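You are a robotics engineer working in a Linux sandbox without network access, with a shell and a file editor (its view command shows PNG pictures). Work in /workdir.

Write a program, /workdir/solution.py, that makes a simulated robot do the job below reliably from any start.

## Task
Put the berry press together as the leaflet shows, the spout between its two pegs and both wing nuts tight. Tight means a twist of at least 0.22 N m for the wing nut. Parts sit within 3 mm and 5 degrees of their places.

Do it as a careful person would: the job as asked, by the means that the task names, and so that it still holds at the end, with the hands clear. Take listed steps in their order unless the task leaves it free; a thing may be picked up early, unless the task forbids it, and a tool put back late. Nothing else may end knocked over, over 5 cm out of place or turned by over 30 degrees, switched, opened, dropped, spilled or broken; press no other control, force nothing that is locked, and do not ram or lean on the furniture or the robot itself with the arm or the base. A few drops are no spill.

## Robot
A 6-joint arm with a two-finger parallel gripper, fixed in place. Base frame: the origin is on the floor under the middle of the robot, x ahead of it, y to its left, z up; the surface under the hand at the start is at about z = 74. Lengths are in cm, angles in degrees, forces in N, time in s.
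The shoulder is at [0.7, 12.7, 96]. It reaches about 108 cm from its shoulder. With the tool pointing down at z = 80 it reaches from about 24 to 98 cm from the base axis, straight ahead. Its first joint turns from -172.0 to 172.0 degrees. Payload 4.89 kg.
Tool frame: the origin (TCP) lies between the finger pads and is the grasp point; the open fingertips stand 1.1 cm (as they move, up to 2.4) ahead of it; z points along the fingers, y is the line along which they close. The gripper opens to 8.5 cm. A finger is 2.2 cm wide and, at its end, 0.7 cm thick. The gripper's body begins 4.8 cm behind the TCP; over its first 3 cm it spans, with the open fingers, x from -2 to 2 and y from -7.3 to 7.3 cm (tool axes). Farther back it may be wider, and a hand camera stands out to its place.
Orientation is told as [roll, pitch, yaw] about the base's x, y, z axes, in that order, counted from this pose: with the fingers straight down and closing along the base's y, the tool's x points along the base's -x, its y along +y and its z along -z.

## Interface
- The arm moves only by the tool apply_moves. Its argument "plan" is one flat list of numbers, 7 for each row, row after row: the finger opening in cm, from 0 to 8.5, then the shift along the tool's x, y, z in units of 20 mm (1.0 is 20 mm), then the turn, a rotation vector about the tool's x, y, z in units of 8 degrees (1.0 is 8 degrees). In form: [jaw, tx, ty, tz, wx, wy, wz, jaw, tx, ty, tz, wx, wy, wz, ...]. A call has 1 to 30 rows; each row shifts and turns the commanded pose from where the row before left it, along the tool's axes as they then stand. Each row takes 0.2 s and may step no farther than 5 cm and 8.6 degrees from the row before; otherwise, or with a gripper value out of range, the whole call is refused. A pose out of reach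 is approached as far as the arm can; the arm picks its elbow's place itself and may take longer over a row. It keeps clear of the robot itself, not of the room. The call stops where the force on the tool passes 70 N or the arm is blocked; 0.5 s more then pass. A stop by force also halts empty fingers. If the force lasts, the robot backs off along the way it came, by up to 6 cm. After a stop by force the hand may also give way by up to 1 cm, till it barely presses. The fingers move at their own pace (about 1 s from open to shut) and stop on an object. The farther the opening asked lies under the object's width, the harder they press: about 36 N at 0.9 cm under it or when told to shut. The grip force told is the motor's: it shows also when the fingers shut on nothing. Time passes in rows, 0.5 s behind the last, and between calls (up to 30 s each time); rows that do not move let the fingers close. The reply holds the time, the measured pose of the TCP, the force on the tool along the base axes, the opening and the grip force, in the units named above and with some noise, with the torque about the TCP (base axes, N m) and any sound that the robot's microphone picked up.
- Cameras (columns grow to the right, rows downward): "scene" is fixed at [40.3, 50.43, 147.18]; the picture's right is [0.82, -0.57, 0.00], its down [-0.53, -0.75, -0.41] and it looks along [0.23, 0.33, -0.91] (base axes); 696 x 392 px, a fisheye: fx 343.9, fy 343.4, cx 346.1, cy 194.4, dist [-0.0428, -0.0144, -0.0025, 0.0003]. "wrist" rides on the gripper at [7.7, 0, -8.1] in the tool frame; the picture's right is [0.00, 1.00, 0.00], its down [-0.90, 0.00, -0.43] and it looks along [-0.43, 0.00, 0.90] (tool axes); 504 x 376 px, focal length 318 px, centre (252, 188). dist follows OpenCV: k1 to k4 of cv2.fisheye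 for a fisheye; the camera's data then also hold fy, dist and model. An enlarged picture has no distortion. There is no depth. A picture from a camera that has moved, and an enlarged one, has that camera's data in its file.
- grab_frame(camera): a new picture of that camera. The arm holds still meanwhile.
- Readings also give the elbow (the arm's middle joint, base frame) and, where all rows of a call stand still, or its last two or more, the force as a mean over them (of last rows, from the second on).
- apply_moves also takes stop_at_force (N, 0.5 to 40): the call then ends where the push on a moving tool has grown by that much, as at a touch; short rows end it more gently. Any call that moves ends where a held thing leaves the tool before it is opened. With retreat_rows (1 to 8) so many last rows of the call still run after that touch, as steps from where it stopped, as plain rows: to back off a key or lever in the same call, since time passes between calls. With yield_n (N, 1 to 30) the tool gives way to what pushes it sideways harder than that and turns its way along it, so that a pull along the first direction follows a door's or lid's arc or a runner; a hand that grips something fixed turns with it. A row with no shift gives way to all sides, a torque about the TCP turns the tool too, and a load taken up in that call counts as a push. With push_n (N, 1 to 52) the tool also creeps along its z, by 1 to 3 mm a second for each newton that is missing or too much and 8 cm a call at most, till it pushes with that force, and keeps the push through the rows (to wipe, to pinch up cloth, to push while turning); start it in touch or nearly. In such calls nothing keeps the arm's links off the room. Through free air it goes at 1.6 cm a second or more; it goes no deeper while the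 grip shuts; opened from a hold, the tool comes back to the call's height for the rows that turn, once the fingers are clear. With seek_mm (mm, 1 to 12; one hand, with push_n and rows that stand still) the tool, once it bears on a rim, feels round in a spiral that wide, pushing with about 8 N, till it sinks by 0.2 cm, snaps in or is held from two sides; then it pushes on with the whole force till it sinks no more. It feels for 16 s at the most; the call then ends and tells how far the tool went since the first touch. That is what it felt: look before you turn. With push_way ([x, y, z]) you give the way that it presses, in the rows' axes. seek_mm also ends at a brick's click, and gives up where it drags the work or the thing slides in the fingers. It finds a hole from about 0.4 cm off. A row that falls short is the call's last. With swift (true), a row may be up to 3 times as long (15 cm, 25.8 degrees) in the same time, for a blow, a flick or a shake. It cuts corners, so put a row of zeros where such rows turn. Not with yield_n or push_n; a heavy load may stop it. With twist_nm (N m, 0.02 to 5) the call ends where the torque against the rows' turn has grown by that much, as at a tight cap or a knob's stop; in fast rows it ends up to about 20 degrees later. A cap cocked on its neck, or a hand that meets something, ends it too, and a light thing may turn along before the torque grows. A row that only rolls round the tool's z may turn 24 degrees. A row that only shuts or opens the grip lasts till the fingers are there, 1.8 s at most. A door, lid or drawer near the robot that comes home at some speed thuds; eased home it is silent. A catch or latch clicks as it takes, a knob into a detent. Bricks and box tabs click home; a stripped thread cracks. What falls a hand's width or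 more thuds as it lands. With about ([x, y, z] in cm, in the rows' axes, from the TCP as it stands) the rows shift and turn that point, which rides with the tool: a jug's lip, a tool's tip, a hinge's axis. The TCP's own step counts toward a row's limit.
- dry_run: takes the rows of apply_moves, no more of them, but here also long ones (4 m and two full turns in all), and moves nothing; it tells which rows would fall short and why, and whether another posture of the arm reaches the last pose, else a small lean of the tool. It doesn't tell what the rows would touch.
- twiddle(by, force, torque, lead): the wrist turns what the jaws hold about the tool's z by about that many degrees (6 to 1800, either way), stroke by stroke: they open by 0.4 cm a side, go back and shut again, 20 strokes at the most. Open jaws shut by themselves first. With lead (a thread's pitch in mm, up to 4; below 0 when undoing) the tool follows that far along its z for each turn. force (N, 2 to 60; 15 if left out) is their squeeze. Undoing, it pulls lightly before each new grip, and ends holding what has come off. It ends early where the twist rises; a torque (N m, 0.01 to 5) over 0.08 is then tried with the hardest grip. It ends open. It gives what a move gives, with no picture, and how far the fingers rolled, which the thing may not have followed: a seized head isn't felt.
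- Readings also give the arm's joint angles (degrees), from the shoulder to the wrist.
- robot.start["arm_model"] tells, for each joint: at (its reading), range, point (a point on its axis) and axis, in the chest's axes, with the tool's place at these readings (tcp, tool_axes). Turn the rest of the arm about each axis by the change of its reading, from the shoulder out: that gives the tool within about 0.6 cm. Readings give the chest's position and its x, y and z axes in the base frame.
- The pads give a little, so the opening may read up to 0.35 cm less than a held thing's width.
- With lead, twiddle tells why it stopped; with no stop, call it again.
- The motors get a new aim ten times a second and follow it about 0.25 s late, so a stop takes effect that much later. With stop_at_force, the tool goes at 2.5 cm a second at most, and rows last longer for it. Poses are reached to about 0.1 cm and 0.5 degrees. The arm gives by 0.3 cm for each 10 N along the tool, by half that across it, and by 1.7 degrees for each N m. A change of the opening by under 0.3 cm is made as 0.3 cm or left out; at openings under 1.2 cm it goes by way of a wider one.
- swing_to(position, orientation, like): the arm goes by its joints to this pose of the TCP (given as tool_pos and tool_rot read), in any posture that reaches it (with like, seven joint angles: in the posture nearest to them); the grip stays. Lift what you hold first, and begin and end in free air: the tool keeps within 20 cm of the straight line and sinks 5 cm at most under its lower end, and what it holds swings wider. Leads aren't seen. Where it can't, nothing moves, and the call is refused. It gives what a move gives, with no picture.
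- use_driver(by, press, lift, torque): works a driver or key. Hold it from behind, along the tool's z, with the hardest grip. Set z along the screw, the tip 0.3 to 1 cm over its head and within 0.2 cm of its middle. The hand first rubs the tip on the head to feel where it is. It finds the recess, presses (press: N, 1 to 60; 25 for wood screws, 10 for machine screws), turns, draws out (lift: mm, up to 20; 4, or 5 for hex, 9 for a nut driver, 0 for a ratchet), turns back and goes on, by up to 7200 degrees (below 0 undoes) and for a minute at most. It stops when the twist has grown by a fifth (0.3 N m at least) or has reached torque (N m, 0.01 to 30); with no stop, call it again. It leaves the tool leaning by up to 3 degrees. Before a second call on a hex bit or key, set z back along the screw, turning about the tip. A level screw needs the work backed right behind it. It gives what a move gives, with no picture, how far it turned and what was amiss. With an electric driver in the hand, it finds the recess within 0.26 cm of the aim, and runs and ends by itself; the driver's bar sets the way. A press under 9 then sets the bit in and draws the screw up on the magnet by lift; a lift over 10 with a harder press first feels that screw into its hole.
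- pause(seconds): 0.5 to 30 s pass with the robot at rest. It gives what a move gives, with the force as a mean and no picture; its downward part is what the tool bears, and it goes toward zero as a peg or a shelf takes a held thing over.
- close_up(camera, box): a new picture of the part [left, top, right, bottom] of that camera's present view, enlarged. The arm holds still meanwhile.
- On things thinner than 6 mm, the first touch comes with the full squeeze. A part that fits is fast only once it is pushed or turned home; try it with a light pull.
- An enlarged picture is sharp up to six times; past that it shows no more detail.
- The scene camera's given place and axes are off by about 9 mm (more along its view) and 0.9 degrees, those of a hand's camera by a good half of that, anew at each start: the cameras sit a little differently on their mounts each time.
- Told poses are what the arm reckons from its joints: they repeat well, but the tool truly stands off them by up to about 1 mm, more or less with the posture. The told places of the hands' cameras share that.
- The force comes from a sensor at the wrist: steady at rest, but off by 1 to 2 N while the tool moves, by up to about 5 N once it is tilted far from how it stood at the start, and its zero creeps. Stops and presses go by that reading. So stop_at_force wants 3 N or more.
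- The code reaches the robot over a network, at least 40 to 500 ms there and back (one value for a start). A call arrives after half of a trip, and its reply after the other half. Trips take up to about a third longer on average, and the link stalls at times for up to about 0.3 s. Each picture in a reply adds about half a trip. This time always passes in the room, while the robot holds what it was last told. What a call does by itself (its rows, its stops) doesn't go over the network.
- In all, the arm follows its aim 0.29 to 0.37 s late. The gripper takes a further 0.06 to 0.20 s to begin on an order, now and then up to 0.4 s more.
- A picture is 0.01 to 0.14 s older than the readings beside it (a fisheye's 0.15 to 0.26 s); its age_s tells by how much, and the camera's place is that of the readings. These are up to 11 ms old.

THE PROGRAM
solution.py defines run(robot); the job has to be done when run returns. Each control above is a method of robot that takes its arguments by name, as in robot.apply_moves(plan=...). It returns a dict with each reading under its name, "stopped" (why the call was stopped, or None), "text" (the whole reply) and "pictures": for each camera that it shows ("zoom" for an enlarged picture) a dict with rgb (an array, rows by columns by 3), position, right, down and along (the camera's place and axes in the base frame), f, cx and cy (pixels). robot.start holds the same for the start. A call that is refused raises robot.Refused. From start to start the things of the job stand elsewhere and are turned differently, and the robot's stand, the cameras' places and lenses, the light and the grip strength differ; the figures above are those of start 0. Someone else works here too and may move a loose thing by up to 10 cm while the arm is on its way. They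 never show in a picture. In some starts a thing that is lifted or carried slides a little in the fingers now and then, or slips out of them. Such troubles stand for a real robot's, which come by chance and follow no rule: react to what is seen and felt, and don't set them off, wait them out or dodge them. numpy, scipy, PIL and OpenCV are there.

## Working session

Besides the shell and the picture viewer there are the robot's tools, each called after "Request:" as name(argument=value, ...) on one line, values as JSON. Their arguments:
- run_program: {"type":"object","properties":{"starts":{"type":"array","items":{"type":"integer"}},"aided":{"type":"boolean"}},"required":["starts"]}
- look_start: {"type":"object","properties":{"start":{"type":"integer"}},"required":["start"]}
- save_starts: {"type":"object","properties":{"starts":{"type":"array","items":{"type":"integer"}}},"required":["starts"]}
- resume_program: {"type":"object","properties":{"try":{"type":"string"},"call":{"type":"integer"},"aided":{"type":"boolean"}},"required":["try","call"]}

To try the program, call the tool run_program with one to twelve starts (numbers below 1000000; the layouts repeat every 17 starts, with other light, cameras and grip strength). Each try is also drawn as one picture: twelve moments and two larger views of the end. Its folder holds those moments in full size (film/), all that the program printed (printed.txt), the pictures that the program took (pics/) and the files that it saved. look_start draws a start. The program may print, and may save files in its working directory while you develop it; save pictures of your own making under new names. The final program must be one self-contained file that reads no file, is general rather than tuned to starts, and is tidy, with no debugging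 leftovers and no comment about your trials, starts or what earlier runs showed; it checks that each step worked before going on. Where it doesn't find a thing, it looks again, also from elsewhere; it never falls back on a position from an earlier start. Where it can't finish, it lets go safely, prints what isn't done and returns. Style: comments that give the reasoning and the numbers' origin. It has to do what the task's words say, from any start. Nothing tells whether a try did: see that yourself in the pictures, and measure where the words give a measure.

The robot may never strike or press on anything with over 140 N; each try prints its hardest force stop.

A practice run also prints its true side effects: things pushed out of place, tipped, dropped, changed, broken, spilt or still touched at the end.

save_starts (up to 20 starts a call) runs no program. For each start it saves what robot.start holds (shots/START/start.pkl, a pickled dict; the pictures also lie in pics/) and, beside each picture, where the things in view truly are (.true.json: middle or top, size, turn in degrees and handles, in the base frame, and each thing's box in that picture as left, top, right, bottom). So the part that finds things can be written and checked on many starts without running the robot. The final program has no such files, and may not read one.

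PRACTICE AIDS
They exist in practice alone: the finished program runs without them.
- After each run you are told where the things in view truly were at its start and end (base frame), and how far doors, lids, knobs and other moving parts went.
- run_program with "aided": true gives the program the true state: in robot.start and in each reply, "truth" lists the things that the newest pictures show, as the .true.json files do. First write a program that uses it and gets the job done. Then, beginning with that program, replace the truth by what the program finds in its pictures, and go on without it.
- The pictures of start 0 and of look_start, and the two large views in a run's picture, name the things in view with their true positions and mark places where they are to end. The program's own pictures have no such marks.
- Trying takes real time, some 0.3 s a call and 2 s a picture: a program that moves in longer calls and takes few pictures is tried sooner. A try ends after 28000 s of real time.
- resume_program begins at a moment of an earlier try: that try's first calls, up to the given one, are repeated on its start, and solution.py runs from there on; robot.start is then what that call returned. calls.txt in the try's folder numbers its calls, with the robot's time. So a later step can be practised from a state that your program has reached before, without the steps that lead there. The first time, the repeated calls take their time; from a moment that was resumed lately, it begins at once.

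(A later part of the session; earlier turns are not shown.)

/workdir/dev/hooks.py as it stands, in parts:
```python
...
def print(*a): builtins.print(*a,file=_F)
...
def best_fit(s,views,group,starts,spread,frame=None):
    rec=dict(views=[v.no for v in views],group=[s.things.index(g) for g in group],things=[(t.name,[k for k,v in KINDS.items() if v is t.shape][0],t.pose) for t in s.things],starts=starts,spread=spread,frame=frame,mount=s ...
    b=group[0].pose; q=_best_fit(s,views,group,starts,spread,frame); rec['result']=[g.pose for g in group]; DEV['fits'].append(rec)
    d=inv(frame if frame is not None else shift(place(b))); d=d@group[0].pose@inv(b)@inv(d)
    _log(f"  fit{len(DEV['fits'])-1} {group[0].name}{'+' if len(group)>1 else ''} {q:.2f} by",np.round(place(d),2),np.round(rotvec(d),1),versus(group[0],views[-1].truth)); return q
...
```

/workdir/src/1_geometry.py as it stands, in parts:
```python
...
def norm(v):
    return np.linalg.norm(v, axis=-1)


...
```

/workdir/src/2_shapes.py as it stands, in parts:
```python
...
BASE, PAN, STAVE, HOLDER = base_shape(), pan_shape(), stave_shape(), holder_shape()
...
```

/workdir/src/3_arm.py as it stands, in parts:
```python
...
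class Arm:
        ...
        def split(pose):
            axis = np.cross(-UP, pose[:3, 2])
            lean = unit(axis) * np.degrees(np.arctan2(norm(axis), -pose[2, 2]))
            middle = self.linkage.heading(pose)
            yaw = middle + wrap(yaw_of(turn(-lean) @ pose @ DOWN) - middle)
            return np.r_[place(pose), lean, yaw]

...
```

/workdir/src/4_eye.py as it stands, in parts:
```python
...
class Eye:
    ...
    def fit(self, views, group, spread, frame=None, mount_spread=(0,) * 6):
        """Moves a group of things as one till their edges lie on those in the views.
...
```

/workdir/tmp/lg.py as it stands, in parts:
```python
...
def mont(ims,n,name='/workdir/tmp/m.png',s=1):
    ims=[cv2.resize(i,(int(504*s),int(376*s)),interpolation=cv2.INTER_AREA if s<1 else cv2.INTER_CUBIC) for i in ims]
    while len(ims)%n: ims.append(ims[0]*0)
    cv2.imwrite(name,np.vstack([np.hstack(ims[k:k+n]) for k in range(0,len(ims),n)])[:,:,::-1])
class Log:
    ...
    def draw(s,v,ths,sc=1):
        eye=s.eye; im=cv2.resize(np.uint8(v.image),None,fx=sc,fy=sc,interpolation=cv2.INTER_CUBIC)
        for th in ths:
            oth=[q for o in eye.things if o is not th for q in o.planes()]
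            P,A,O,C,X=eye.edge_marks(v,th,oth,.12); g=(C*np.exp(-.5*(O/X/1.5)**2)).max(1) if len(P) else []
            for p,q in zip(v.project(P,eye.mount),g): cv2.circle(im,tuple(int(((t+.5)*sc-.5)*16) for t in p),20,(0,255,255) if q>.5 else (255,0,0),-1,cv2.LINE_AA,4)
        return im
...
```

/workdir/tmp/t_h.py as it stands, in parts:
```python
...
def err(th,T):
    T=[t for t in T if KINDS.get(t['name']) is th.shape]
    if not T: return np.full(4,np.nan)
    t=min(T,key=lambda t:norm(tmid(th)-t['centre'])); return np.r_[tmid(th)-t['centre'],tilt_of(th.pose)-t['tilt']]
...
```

```bash
cd /workdir && cat > tmp/t_h2.py <<'E'
exec(open('/workdir/tmp/t_h.py').read().split("E0=")[0])
E0=STAVE.edges.copy(); R={}; I=[]
for run in ('055_start9','055_start7','055_start8','055_start11'):
    L=Log(run)
    for k,f in enumerate(L.d['fits']):
        if f['frame'] is None or len(f['starts'])!=4: continue
        f,V,G=L.fit(k,False); th=G[0]; tool=f['frame']; p0=f['starts'][0]; o=[]
        if th.shape is not STAVE: continue
        bad=False
        for name in ('old','nocrease'):
            STAVE.edges[:]=E0
            if name!='old': STAVE.edges[:,13]=0
            q=L.eye.best_fit(V,G,f['starts'],f['spread'],tool); e=err(th,V[0].truth); o.append(f'{name} {q:.2f} {e}'); bad|=norm(e[:3])>.2
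            th.pose=p0; o.append('tight %.2f'%L.eye.fit(V,G,np.array(f['spread'])/3,tool))
        if bad:
            print(run[-2:],k,*o,sep=' | ')
            if run[-1]!='8': L.eye.best_fit(V,G,f['starts'],f['spread'],tool); I.append(L.draw(V[0],G))
mont(I[:4],4,s=.75)
E
python3 tmp/t_h2.py
```

```text
t9 | 24 | old 0.79 [-0.13 -0.16 -0.02 -0.45] | tight 0.77 | nocrease 0.98 [-0.12 -0.29 -0.34 -0.37] | tight 0.91
t7 | 24 | old 0.91 [-0.24  0.05 -0.01 -0.74] | tight 0.91 | nocrease 0.92 [-0.24  0.03 -0.02 -0.84] | tight 0.92
t7 | 28 | old 0.79 [-0.11  0.11  0.2  -0.26] | tight 0.78 | nocrease 0.97 [-0.11 -0.03 -0.15  0.01] | tight 0.79
t7 | 36 | old 0.92 [-0.13 -0.08 -0.18  0.48] | tight 0.84 | nocrease 0.93 [-0.14  0.11 -1.24  1.49] | tight 0.88
t7 | 40 | old 0.90 [-0.14 -0.01 -0.12 -0.55] | tight 0.83 | nocrease 0.91 [-0.24  0.   -0.01 -0.56] | tight 0.90
t8 | 18 | old 0.90 [-0.02 -0.05  0.46  2.  ] | tight 0.80 | nocrease 0.94 [-0.   -0.07  0.04  0.36] | tight 0.94
t8 | 20 | old 0.79 [-0.   -0.07  0.56 -2.56] | tight 0.76 | nocrease 0.89 [ 0.18 -0.22  0.04 -2.42] | tight 0.77
t8 | 22 | old 0.85 [ 0.02 -0.05  0.42 -2.75] | tight 0.77 | nocrease 0.95 [ 0.17 -0.17 -0.1  -1.62] | tight 0.80
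t8 | 24 | old 0.89 [ 0.09 -0.22 -0.11 -1.37] | tight 0.78 | nocrease 0.93 [ 0.32 -0.49 -0.27 -1.89] | tight 0.74
11 | 28 | old 0.80 [ 0.12 -0.06 -0.14  0.26] | tight 0.79 | nocrease 0.98 [ 0.18 -0.14 -0.38  0.75] | tight 0.91
```

View /workdir/tmp/m.png

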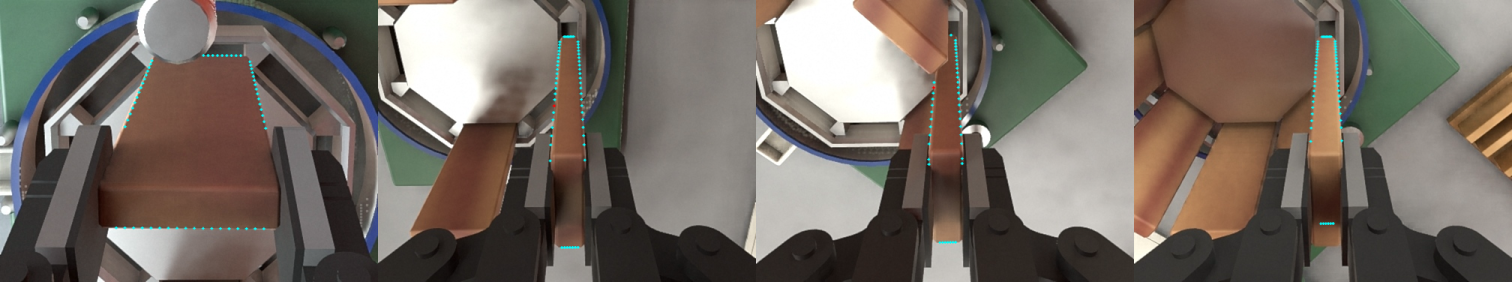

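```bash
cd /workdir && wc -l src/*.py dev/*.py && cat build.sh
```

```text
   106 src/1_geometry.py
   244 src/2_shapes.py
   299 src/3_arm.py
   301 src/4_eye.py
   212 src/5_scene.py
   516 src/6_job.py
    43 dev/collect.py
     5 dev/exp.py
   123 dev/hooks.py
     8 dev/resume.py
     1 dev/short.py
  1858 total
#!/bin/bash
# ./build.sh [extra files...] : concatenates the sources (and development extras) into solution.py
cd /workdir; cat src/[0-9]_*.py "$@" > solution.py
```

```bash
cd /workdir && cat src/1_geometry.py src/2_shapes.py
```

```text
"""Puts the berry press together: pan, eight staves, hoop, ram, beam and two wing nuts.

Lengths are in cm, angles in degrees, and poses are 4 x 4 matrices in the robot's base frame.
Everything is found with the wrist camera: first roughly by colour, then to a few tenths of a
millimetre by fitting the edges of the parts' known shapes to the pictures.
"""
from collections import namedtuple
from itertools import product

import cv2
import numpy as np
from scipy.ndimage import gaussian_filter1d, maximum_filter1d

TABLE = 74.0                                  # height of the work surface, as the task gives it
EX, EY, UP = np.eye(3)


class Setback(Exception):
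    """A step went wrong in a way that another attempt may mend."""


class NoWay(Setback):
    """A move was not begun, since the arm has no clear way."""


# ---------------------------------------------------------------------------------------------
# Poses
# ---------------------------------------------------------------------------------------------

def norm(v):
    return np.linalg.norm(v, axis=-1)


def unit(v):
    return v / np.maximum(norm(v), 1e-9)[..., None]


def wrap(angle, period=360.0):
    return (angle + period / 2) % period - period / 2


def along(angle):
    """The level unit vector at that bearing."""
    return np.array([np.cos(np.radians(angle)), np.sin(np.radians(angle)), 0.0])


def bearing(v):
    return np.degrees(np.arctan2(v[1], v[0]))


def shift(v):
    pose = np.eye(4)
    pose[:3, 3] = v
    return pose


def turn(vector):
    """The pose that turns about the origin by a rotation vector."""
    pose = np.eye(4)
    pose[:3, :3] = cv2.Rodrigues(np.radians(np.asarray(vector, float)))[0]
    return pose


def rotvec(pose):
    """The rotation vector of a pose; exact for small turns too."""
    r = pose[:3, :3]
    axis = np.array([r[2, 1] - r[1, 2], r[0, 2] - r[2, 0], r[1, 0] - r[0, 1]]) / 2
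    if norm(axis) < 1e-6 and np.trace(r) < 0:
        return np.degrees(cv2.Rodrigues(r)[0].ravel())
    return unit(axis) * np.degrees(np.arctan2(norm(axis), (np.trace(r) - 1) / 2))


def flat(x, y, z, yaw=0.0):
    return shift([x, y, z]) @ turn(UP * yaw)


def place(pose):
    return pose[:3, 3]


def yaw_of(pose):
    return bearing(pose[:3, 0])


def tilt_of(pose):
    return np.degrees(np.arccos(np.clip(pose[2, 2], -1, 1)))


def moved(pose, points):
    return np.asarray(points, float) @ pose[:3, :3].T + pose[:3, 3]


def at(point, pose):
    """The same orientation at another place."""
    return shift(point - place(pose)) @ pose


inv = np.linalg.inv
DOWN = np.diag([-1.0, 1.0, -1.0, 1.0])        # the tool at zero roll, pitch and yaw


def tool_pose(x, y, z, yaw=0.0, lean=0.0):
    """Fingers down, closing across the yaw; a positive lean points them ahead along the yaw."""
    return flat(x, y, z, yaw) @ DOWN @ turn(-EY * lean)


# ---------------------------------------------------------------------------------------------
# Shapes. All sizes were measured on the parts, from many pictures, to about 0.2 mm.
# Each shape has its origin in the middle of its foot.
# ---------------------------------------------------------------------------------------------

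PLATE_TOP = 2.6
ROD_X, ROD_TOP = 10.4, 21.6
PEGS = [(s * x, y) for s in (1, -1) for x, y in ((6.15, 6.15), (7.12, -4.99), (1.7, -8.94))]
POCKET_RADIUS, POCKET_FLOOR = 5.7, 0.4
STAVE_LENGTH = 11.0
HOLDER_SLOTS = [flat(x, y, 0.8, 90) for x in (-7.5, -2.5, 2.5, 7.5) for y in (-3.4, 3.4)]
HOOP_SEAT = 9.0                               # the hoop's foot over the staves' feet
RAM_SEAT, RAM_HEIGHT = 2.24, 12.0             # the ram stands on the pan's middle plate
BEAM_SEAT, BEAM_HEIGHT = PLATE_TOP + RAM_SEAT + RAM_HEIGHT, 2.2
WING = [(1.05, 0.29), (2.055, 0.66), (2.474, 2.075), (1.784, 2.45), (0.9, 1.35)]


def polygon(sides, apothem, x=0.0, y=0.0):
    """Corners of a regular polygon that has a flat towards +x."""
    radius = apothem / np.cos(np.pi / sides)
    return [[x, y] + radius * along((k + 0.5) * 360 / sides)[:2] for k in range(sides)]


def rectangle(half_x, half_y, x=0.0, y=0.0):
    return [(x + half_x * i, y + half_y * j) for i, j in ((1, -1), (1, 1), (-1, 1), (-1, -1))]


class Shape:
    """A part as convex solids (for collisions and hidden lines) and as points on its edges.

    An edge point is a row of: place, direction, the normals of the two faces that meet there,
    the radius by which the edge is rounded, and whether it shows when both faces are seen.
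    A point with no faces lies on the axis of a rod and stands for one side of its outline.
    """

    def __init__(self):
        self.solids, self.corners, self.edges = [], [], np.zeros((0, 14))

    def solid(self, outline, low, high, pose=np.eye(4)):
        outline = np.array(outline, float)
        sides = unit(np.roll(outline, -1, 0) - outline)
        normals = np.vstack([np.c_[sides[:, 1], -sides[:, 0], 0 * sides[:, 0]], UP, -UP])
        offsets = np.r_[(normals[:-2, :2] * outline).sum(1), high, -low]
        self.solids.append(np.c_[normals, -offsets] @ inv(pose))
        self.corners.append(moved(pose, [(*p, z) for z in (low, high) for p in outline]))

    def line(self, a, b, face1, face2, radius=0.0, crease=False, spacing=0.7):
        a, b = np.array(a, float), np.array(b, float)
        count = max(2, round(norm(b - a) / spacing))
        rows = [[*(a + (b - a) * (k + 1) / (count + 1)), *unit(b - a), *face1, *face2, radius,
                 crease] for k in range(count)]
        self.edges = np.vstack([self.edges, rows])

    def circle(self, x, y, z, radius, up=1, out=1, crease=False, count=32):
        rows = [[*([x, y, z] + radius * e), *np.cross(UP, e), *(e * out), *(UP * up), 0, crease]
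                for e in map(along, np.arange(count) * 360 / count)]
        self.edges = np.vstack([self.edges, rows])

    def rod(self, x, y, low, high, radius, spacing=1.0):
        for side in (1, -1):
            self.line([x, y, low], [x, y, high], 0 * UP, 0 * UP, side * radius, spacing=spacing)

    def octagon(self, z, apothem, up=1, out=1, crease=False, half=None):
        half = half or apothem * np.tan(np.pi / 8)
        for e in map(along, range(0, 360, 45)):
            middle, side = e * apothem + UP * z, np.cross(UP, e) * half
            self.line(middle - side, middle + side, e * out, UP * up, 0, crease)

    def box(self, middle, half, radius=0.0, crease=False, spacing=(0.8, 0.8, 0.8)):
        self.solid(rectangle(*half[:2], *middle[:2]), middle[2] - half[2], middle[2] + half[2])
        for i, s, t in product(range(3), (1, -1), (1, -1)):
            way, face1, face2 = np.roll(np.eye(3), -i, 0) * [[1], [s], [t]]
            centre, reach = middle + (face1 + face2) * half, way * (half[i] - radius)
            self.line(centre - reach, centre + reach, face1, face2, radius, crease, spacing[i])


def base_shape():
    shape = Shape()
    shape.box([0, 0, PLATE_TOP / 2], [12.5, 9.5, PLATE_TOP / 2], 0.3)
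    shape.edges = shape.edges[shape.edges[:, 2] > 0]     # its shadow blurs the plate's foot
    for x in (ROD_X, -ROD_X):
        shape.solid(polygon(8, 0.46, x), PLATE_TOP, ROD_TOP)
        shape.rod(x, 0, 4, 15.5, 0.5)
        shape.rod(x, 0, 16.5, ROD_TOP - 0.2, 0.5, spacing=0.6)
        shape.circle(x, 0, 3.43, 1.1, crease=True, count=14)
        shape.circle(x, 0, ROD_TOP, 0.4, crease=True, count=10)
    for x, y in PEGS:
        shape.solid(polygon(6, 0.36, x, y), PLATE_TOP, 4.1)
        shape.rod(x, y, PLATE_TOP, 3.7, 0.4, spacing=0.3)
    return shape


def pan_shape():
    """The spout points along -y; the pockets lie between the two octagons."""
    shape = Shape()
    shape.solid(polygon(24, 8.1), 0, 2.2)
    shape.solid(rectangle(1.2, 1.9, 0, -10), 0, 1.35)
    shape.circle(0, 0, 2.85, 8.22, crease=True, count=72)
    shape.circle(0, 0, 2.85, 7.85, out=-1, crease=True, count=72)
    shape.octagon(2.62, 6.7)
    shape.octagon(2.24, 4.95, crease=True, half=1.8)
    for half, z, up, out in ((1.2, 1.35, UP, 1), (1.2, 0, -UP, 1), (0.9, 1.35, UP, -1)):
        end = np.array([0, -10.7 - half, z])  # dense, since only the spout tells the pan's turn
        shape.line(end - half * EX, end + half * EX, -EY * out, up, 0, z > 0, spacing=0.17)
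        for side in (EX, -EX):
            shape.line(end + half * side, [0, -8.4, z] + half * side, side * out, up, 0, z > 0,
                       spacing=0.17)
    return shape


def stave_shape():
    shape = Shape()
    shape.box([0, 0, STAVE_LENGTH / 2], [1.9, 0.5, STAVE_LENGTH / 2], 0.15, True, (0.2, 0.1, 0.5))
    long_edges = np.abs(shape.edges[:, 5]) > 0.5
    shape.edges[long_edges, 13] = 0           # the light differs too little from side to side
    return shape


def holder_shape():
    shape = Shape()
    shape.box([0, 0, 0.4], [9.5, 6.0, 0.4])
    shape.solid(rectangle(8.8, 5.8), 0.8, 2.8)
    return shape


def hoop_shape():
    shape = Shape()
    for yaw in range(0, 360, 45):
        wall = [(5.35, -2.216), (6.65, -2.755), (6.65, 2.755), (5.35, 2.216)]
        shape.solid(wall, 2.0, 2.3, turn(UP * yaw))
        shape.solid(rectangle(0.2, 2.6, 6.45), 0, 2.0, turn(UP * yaw))
    shape.octagon(2.3, 6.65)
    shape.octagon(0, 6.65, up=-1)
    shape.octagon(2.3, 5.35, out=-1)
    shape.octagon(2.0, 5.35, up=-1, out=-1)
    return shape


def ram_shape():
    shape = Shape()
    shape.solid(polygon(24, 4.88), 0, 1.83)
    shape.solid(polygon(16, 1.57), 1.83, RAM_HEIGHT)
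    shape.circle(0, 0, 1.83, 4.92, count=48)
    shape.circle(0, 0, 0, 4.92, up=-1, count=48)
    shape.circle(0, 0, RAM_HEIGHT, 1.6, crease=True, count=24)
    shape.rod(0, 0, 2.2, RAM_HEIGHT, 1.6, spacing=0.5)
    return shape


def beam_shape():
    shape = Shape()
    shape.box([0, 0, BEAM_HEIGHT / 2], [12.4, 1.8, BEAM_HEIGHT / 2], 0.1, spacing=(0.9, 0.25, 0.4))
    for x in (ROD_X, -ROD_X):
        shape.circle(x, 0, BEAM_HEIGHT, 0.57, out=-1, crease=True, count=20)
    return shape


def nut_shape():
    """The wings stand along x."""
    shape = Shape()
    shape.solid(polygon(16, 1.03), 0, 1.33)
    shape.circle(0, 0, 1.33, 1.05, crease=True, count=24)
    shape.circle(0, 0, 0, 1.05, up=-1, count=24)
    shape.circle(0, 0, 1.33, 0.55, out=-1, crease=True, count=16)
    shape.rod(0, 0, 0, 1.33, 1.05, spacing=0.3)
    for yaw in (0, 180):
        upright = turn(UP * yaw) @ turn(EX * 90)
        shape.solid(WING, -0.18, 0.18, upright)
        for a, b, side in ((WING[k], WING[k + 1], s) for k in range(4) for s in (1, -1)):
            rim = unit(moved(upright, [b[1] - a[1], a[0] - b[0], 0]))
            shape.line(*moved(upright, [(*a, side * 0.18), (*b, side * 0.18)]), rim,
                       moved(upright, UP * side), crease=True, spacing=0.25)
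    return shape


def leaflet_shape():
    """An A3 card that leans back on a prop; its printed side faces -y."""
    shape = Shape()
    shape.solid([(0, 0), (19.3, 0), (13.5, 26.5)], -21, 21, turn(UP * 90) @ turn(EX * 90))
    top = np.array([0, 13.5, 26.5])
    front = np.cross(EX, unit(top))
    for s, height in ((-1, 0), (1, 1)):
        shape.line(s * 21 * EX, s * 21 * EX + top, front, s * EX, crease=True, spacing=1.5)
        shape.line(top * height - 21 * EX, top * height + 21 * EX, front, s * unit(top),
                   crease=True, spacing=1.5)
    return shape


BASE, PAN, STAVE, HOLDER = base_shape(), pan_shape(), stave_shape(), holder_shape()
HOOP, RAM, BEAM, NUT = hoop_shape(), ram_shape(), beam_shape(), nut_shape()
LEAFLET = leaflet_shape()


class Thing:
    """One object in the room, at the pose where it is believed to be."""

    def __init__(self, name, shape, pose):
        self.name, self.shape, self.pose = name, shape, pose

    def points(self):
        return moved(self.pose, self.shape.edges[:, :3])

    def corners(self):
        return moved(self.pose, np.vstack(self.shape.corners))

    def middle(self):
        return (self.corners().min(0) + self.corners().max(0)) / 2

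    def planes(self):
        back = inv(self.pose)
        return [solid @ back for solid in self.shape.solids]


def carry(group, pose):
    """Gives the first thing a new pose; the others keep their places on it."""
    step = pose @ inv(group[0].pose)
    for thing in group:
        thing.pose = step @ thing.pose


class Solids:
    """Many convex solids in one array, for quick tests of distance and of sight."""

    def __init__(self, solids):
        self.planes = np.vstack(solids)
        self.starts = np.cumsum([0] + [len(solid) for solid in solids[:-1]])

    def heights(self, points):
        return points @ self.planes[:, :3].T + self.planes[:, 3]

    def distance(self, points):
        """How far each point is from the nearest solid; it errs short off corners."""
        return np.maximum.reduceat(self.heights(points), self.starts, 1).min(1)

    def hide(self, points, eye, shrink):
        """Which points the solids, made smaller by shrink, hide from the eye."""
        here, there = self.heights(points) + shrink, self.heights(eye) + shrink
        crossing = here / np.where(np.abs(here - there) < 1e-9, 1e-9, here - there)
        enter = np.where(here > 0, np.where(there > 0, 2, crossing), 0)
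        leave = np.where((here <= 0) & (there > 0), crossing, 1)
        return (np.maximum.reduceat(enter, self.starts, 1)
                < np.minimum.reduceat(leave, self.starts, 1)).any(1)
```

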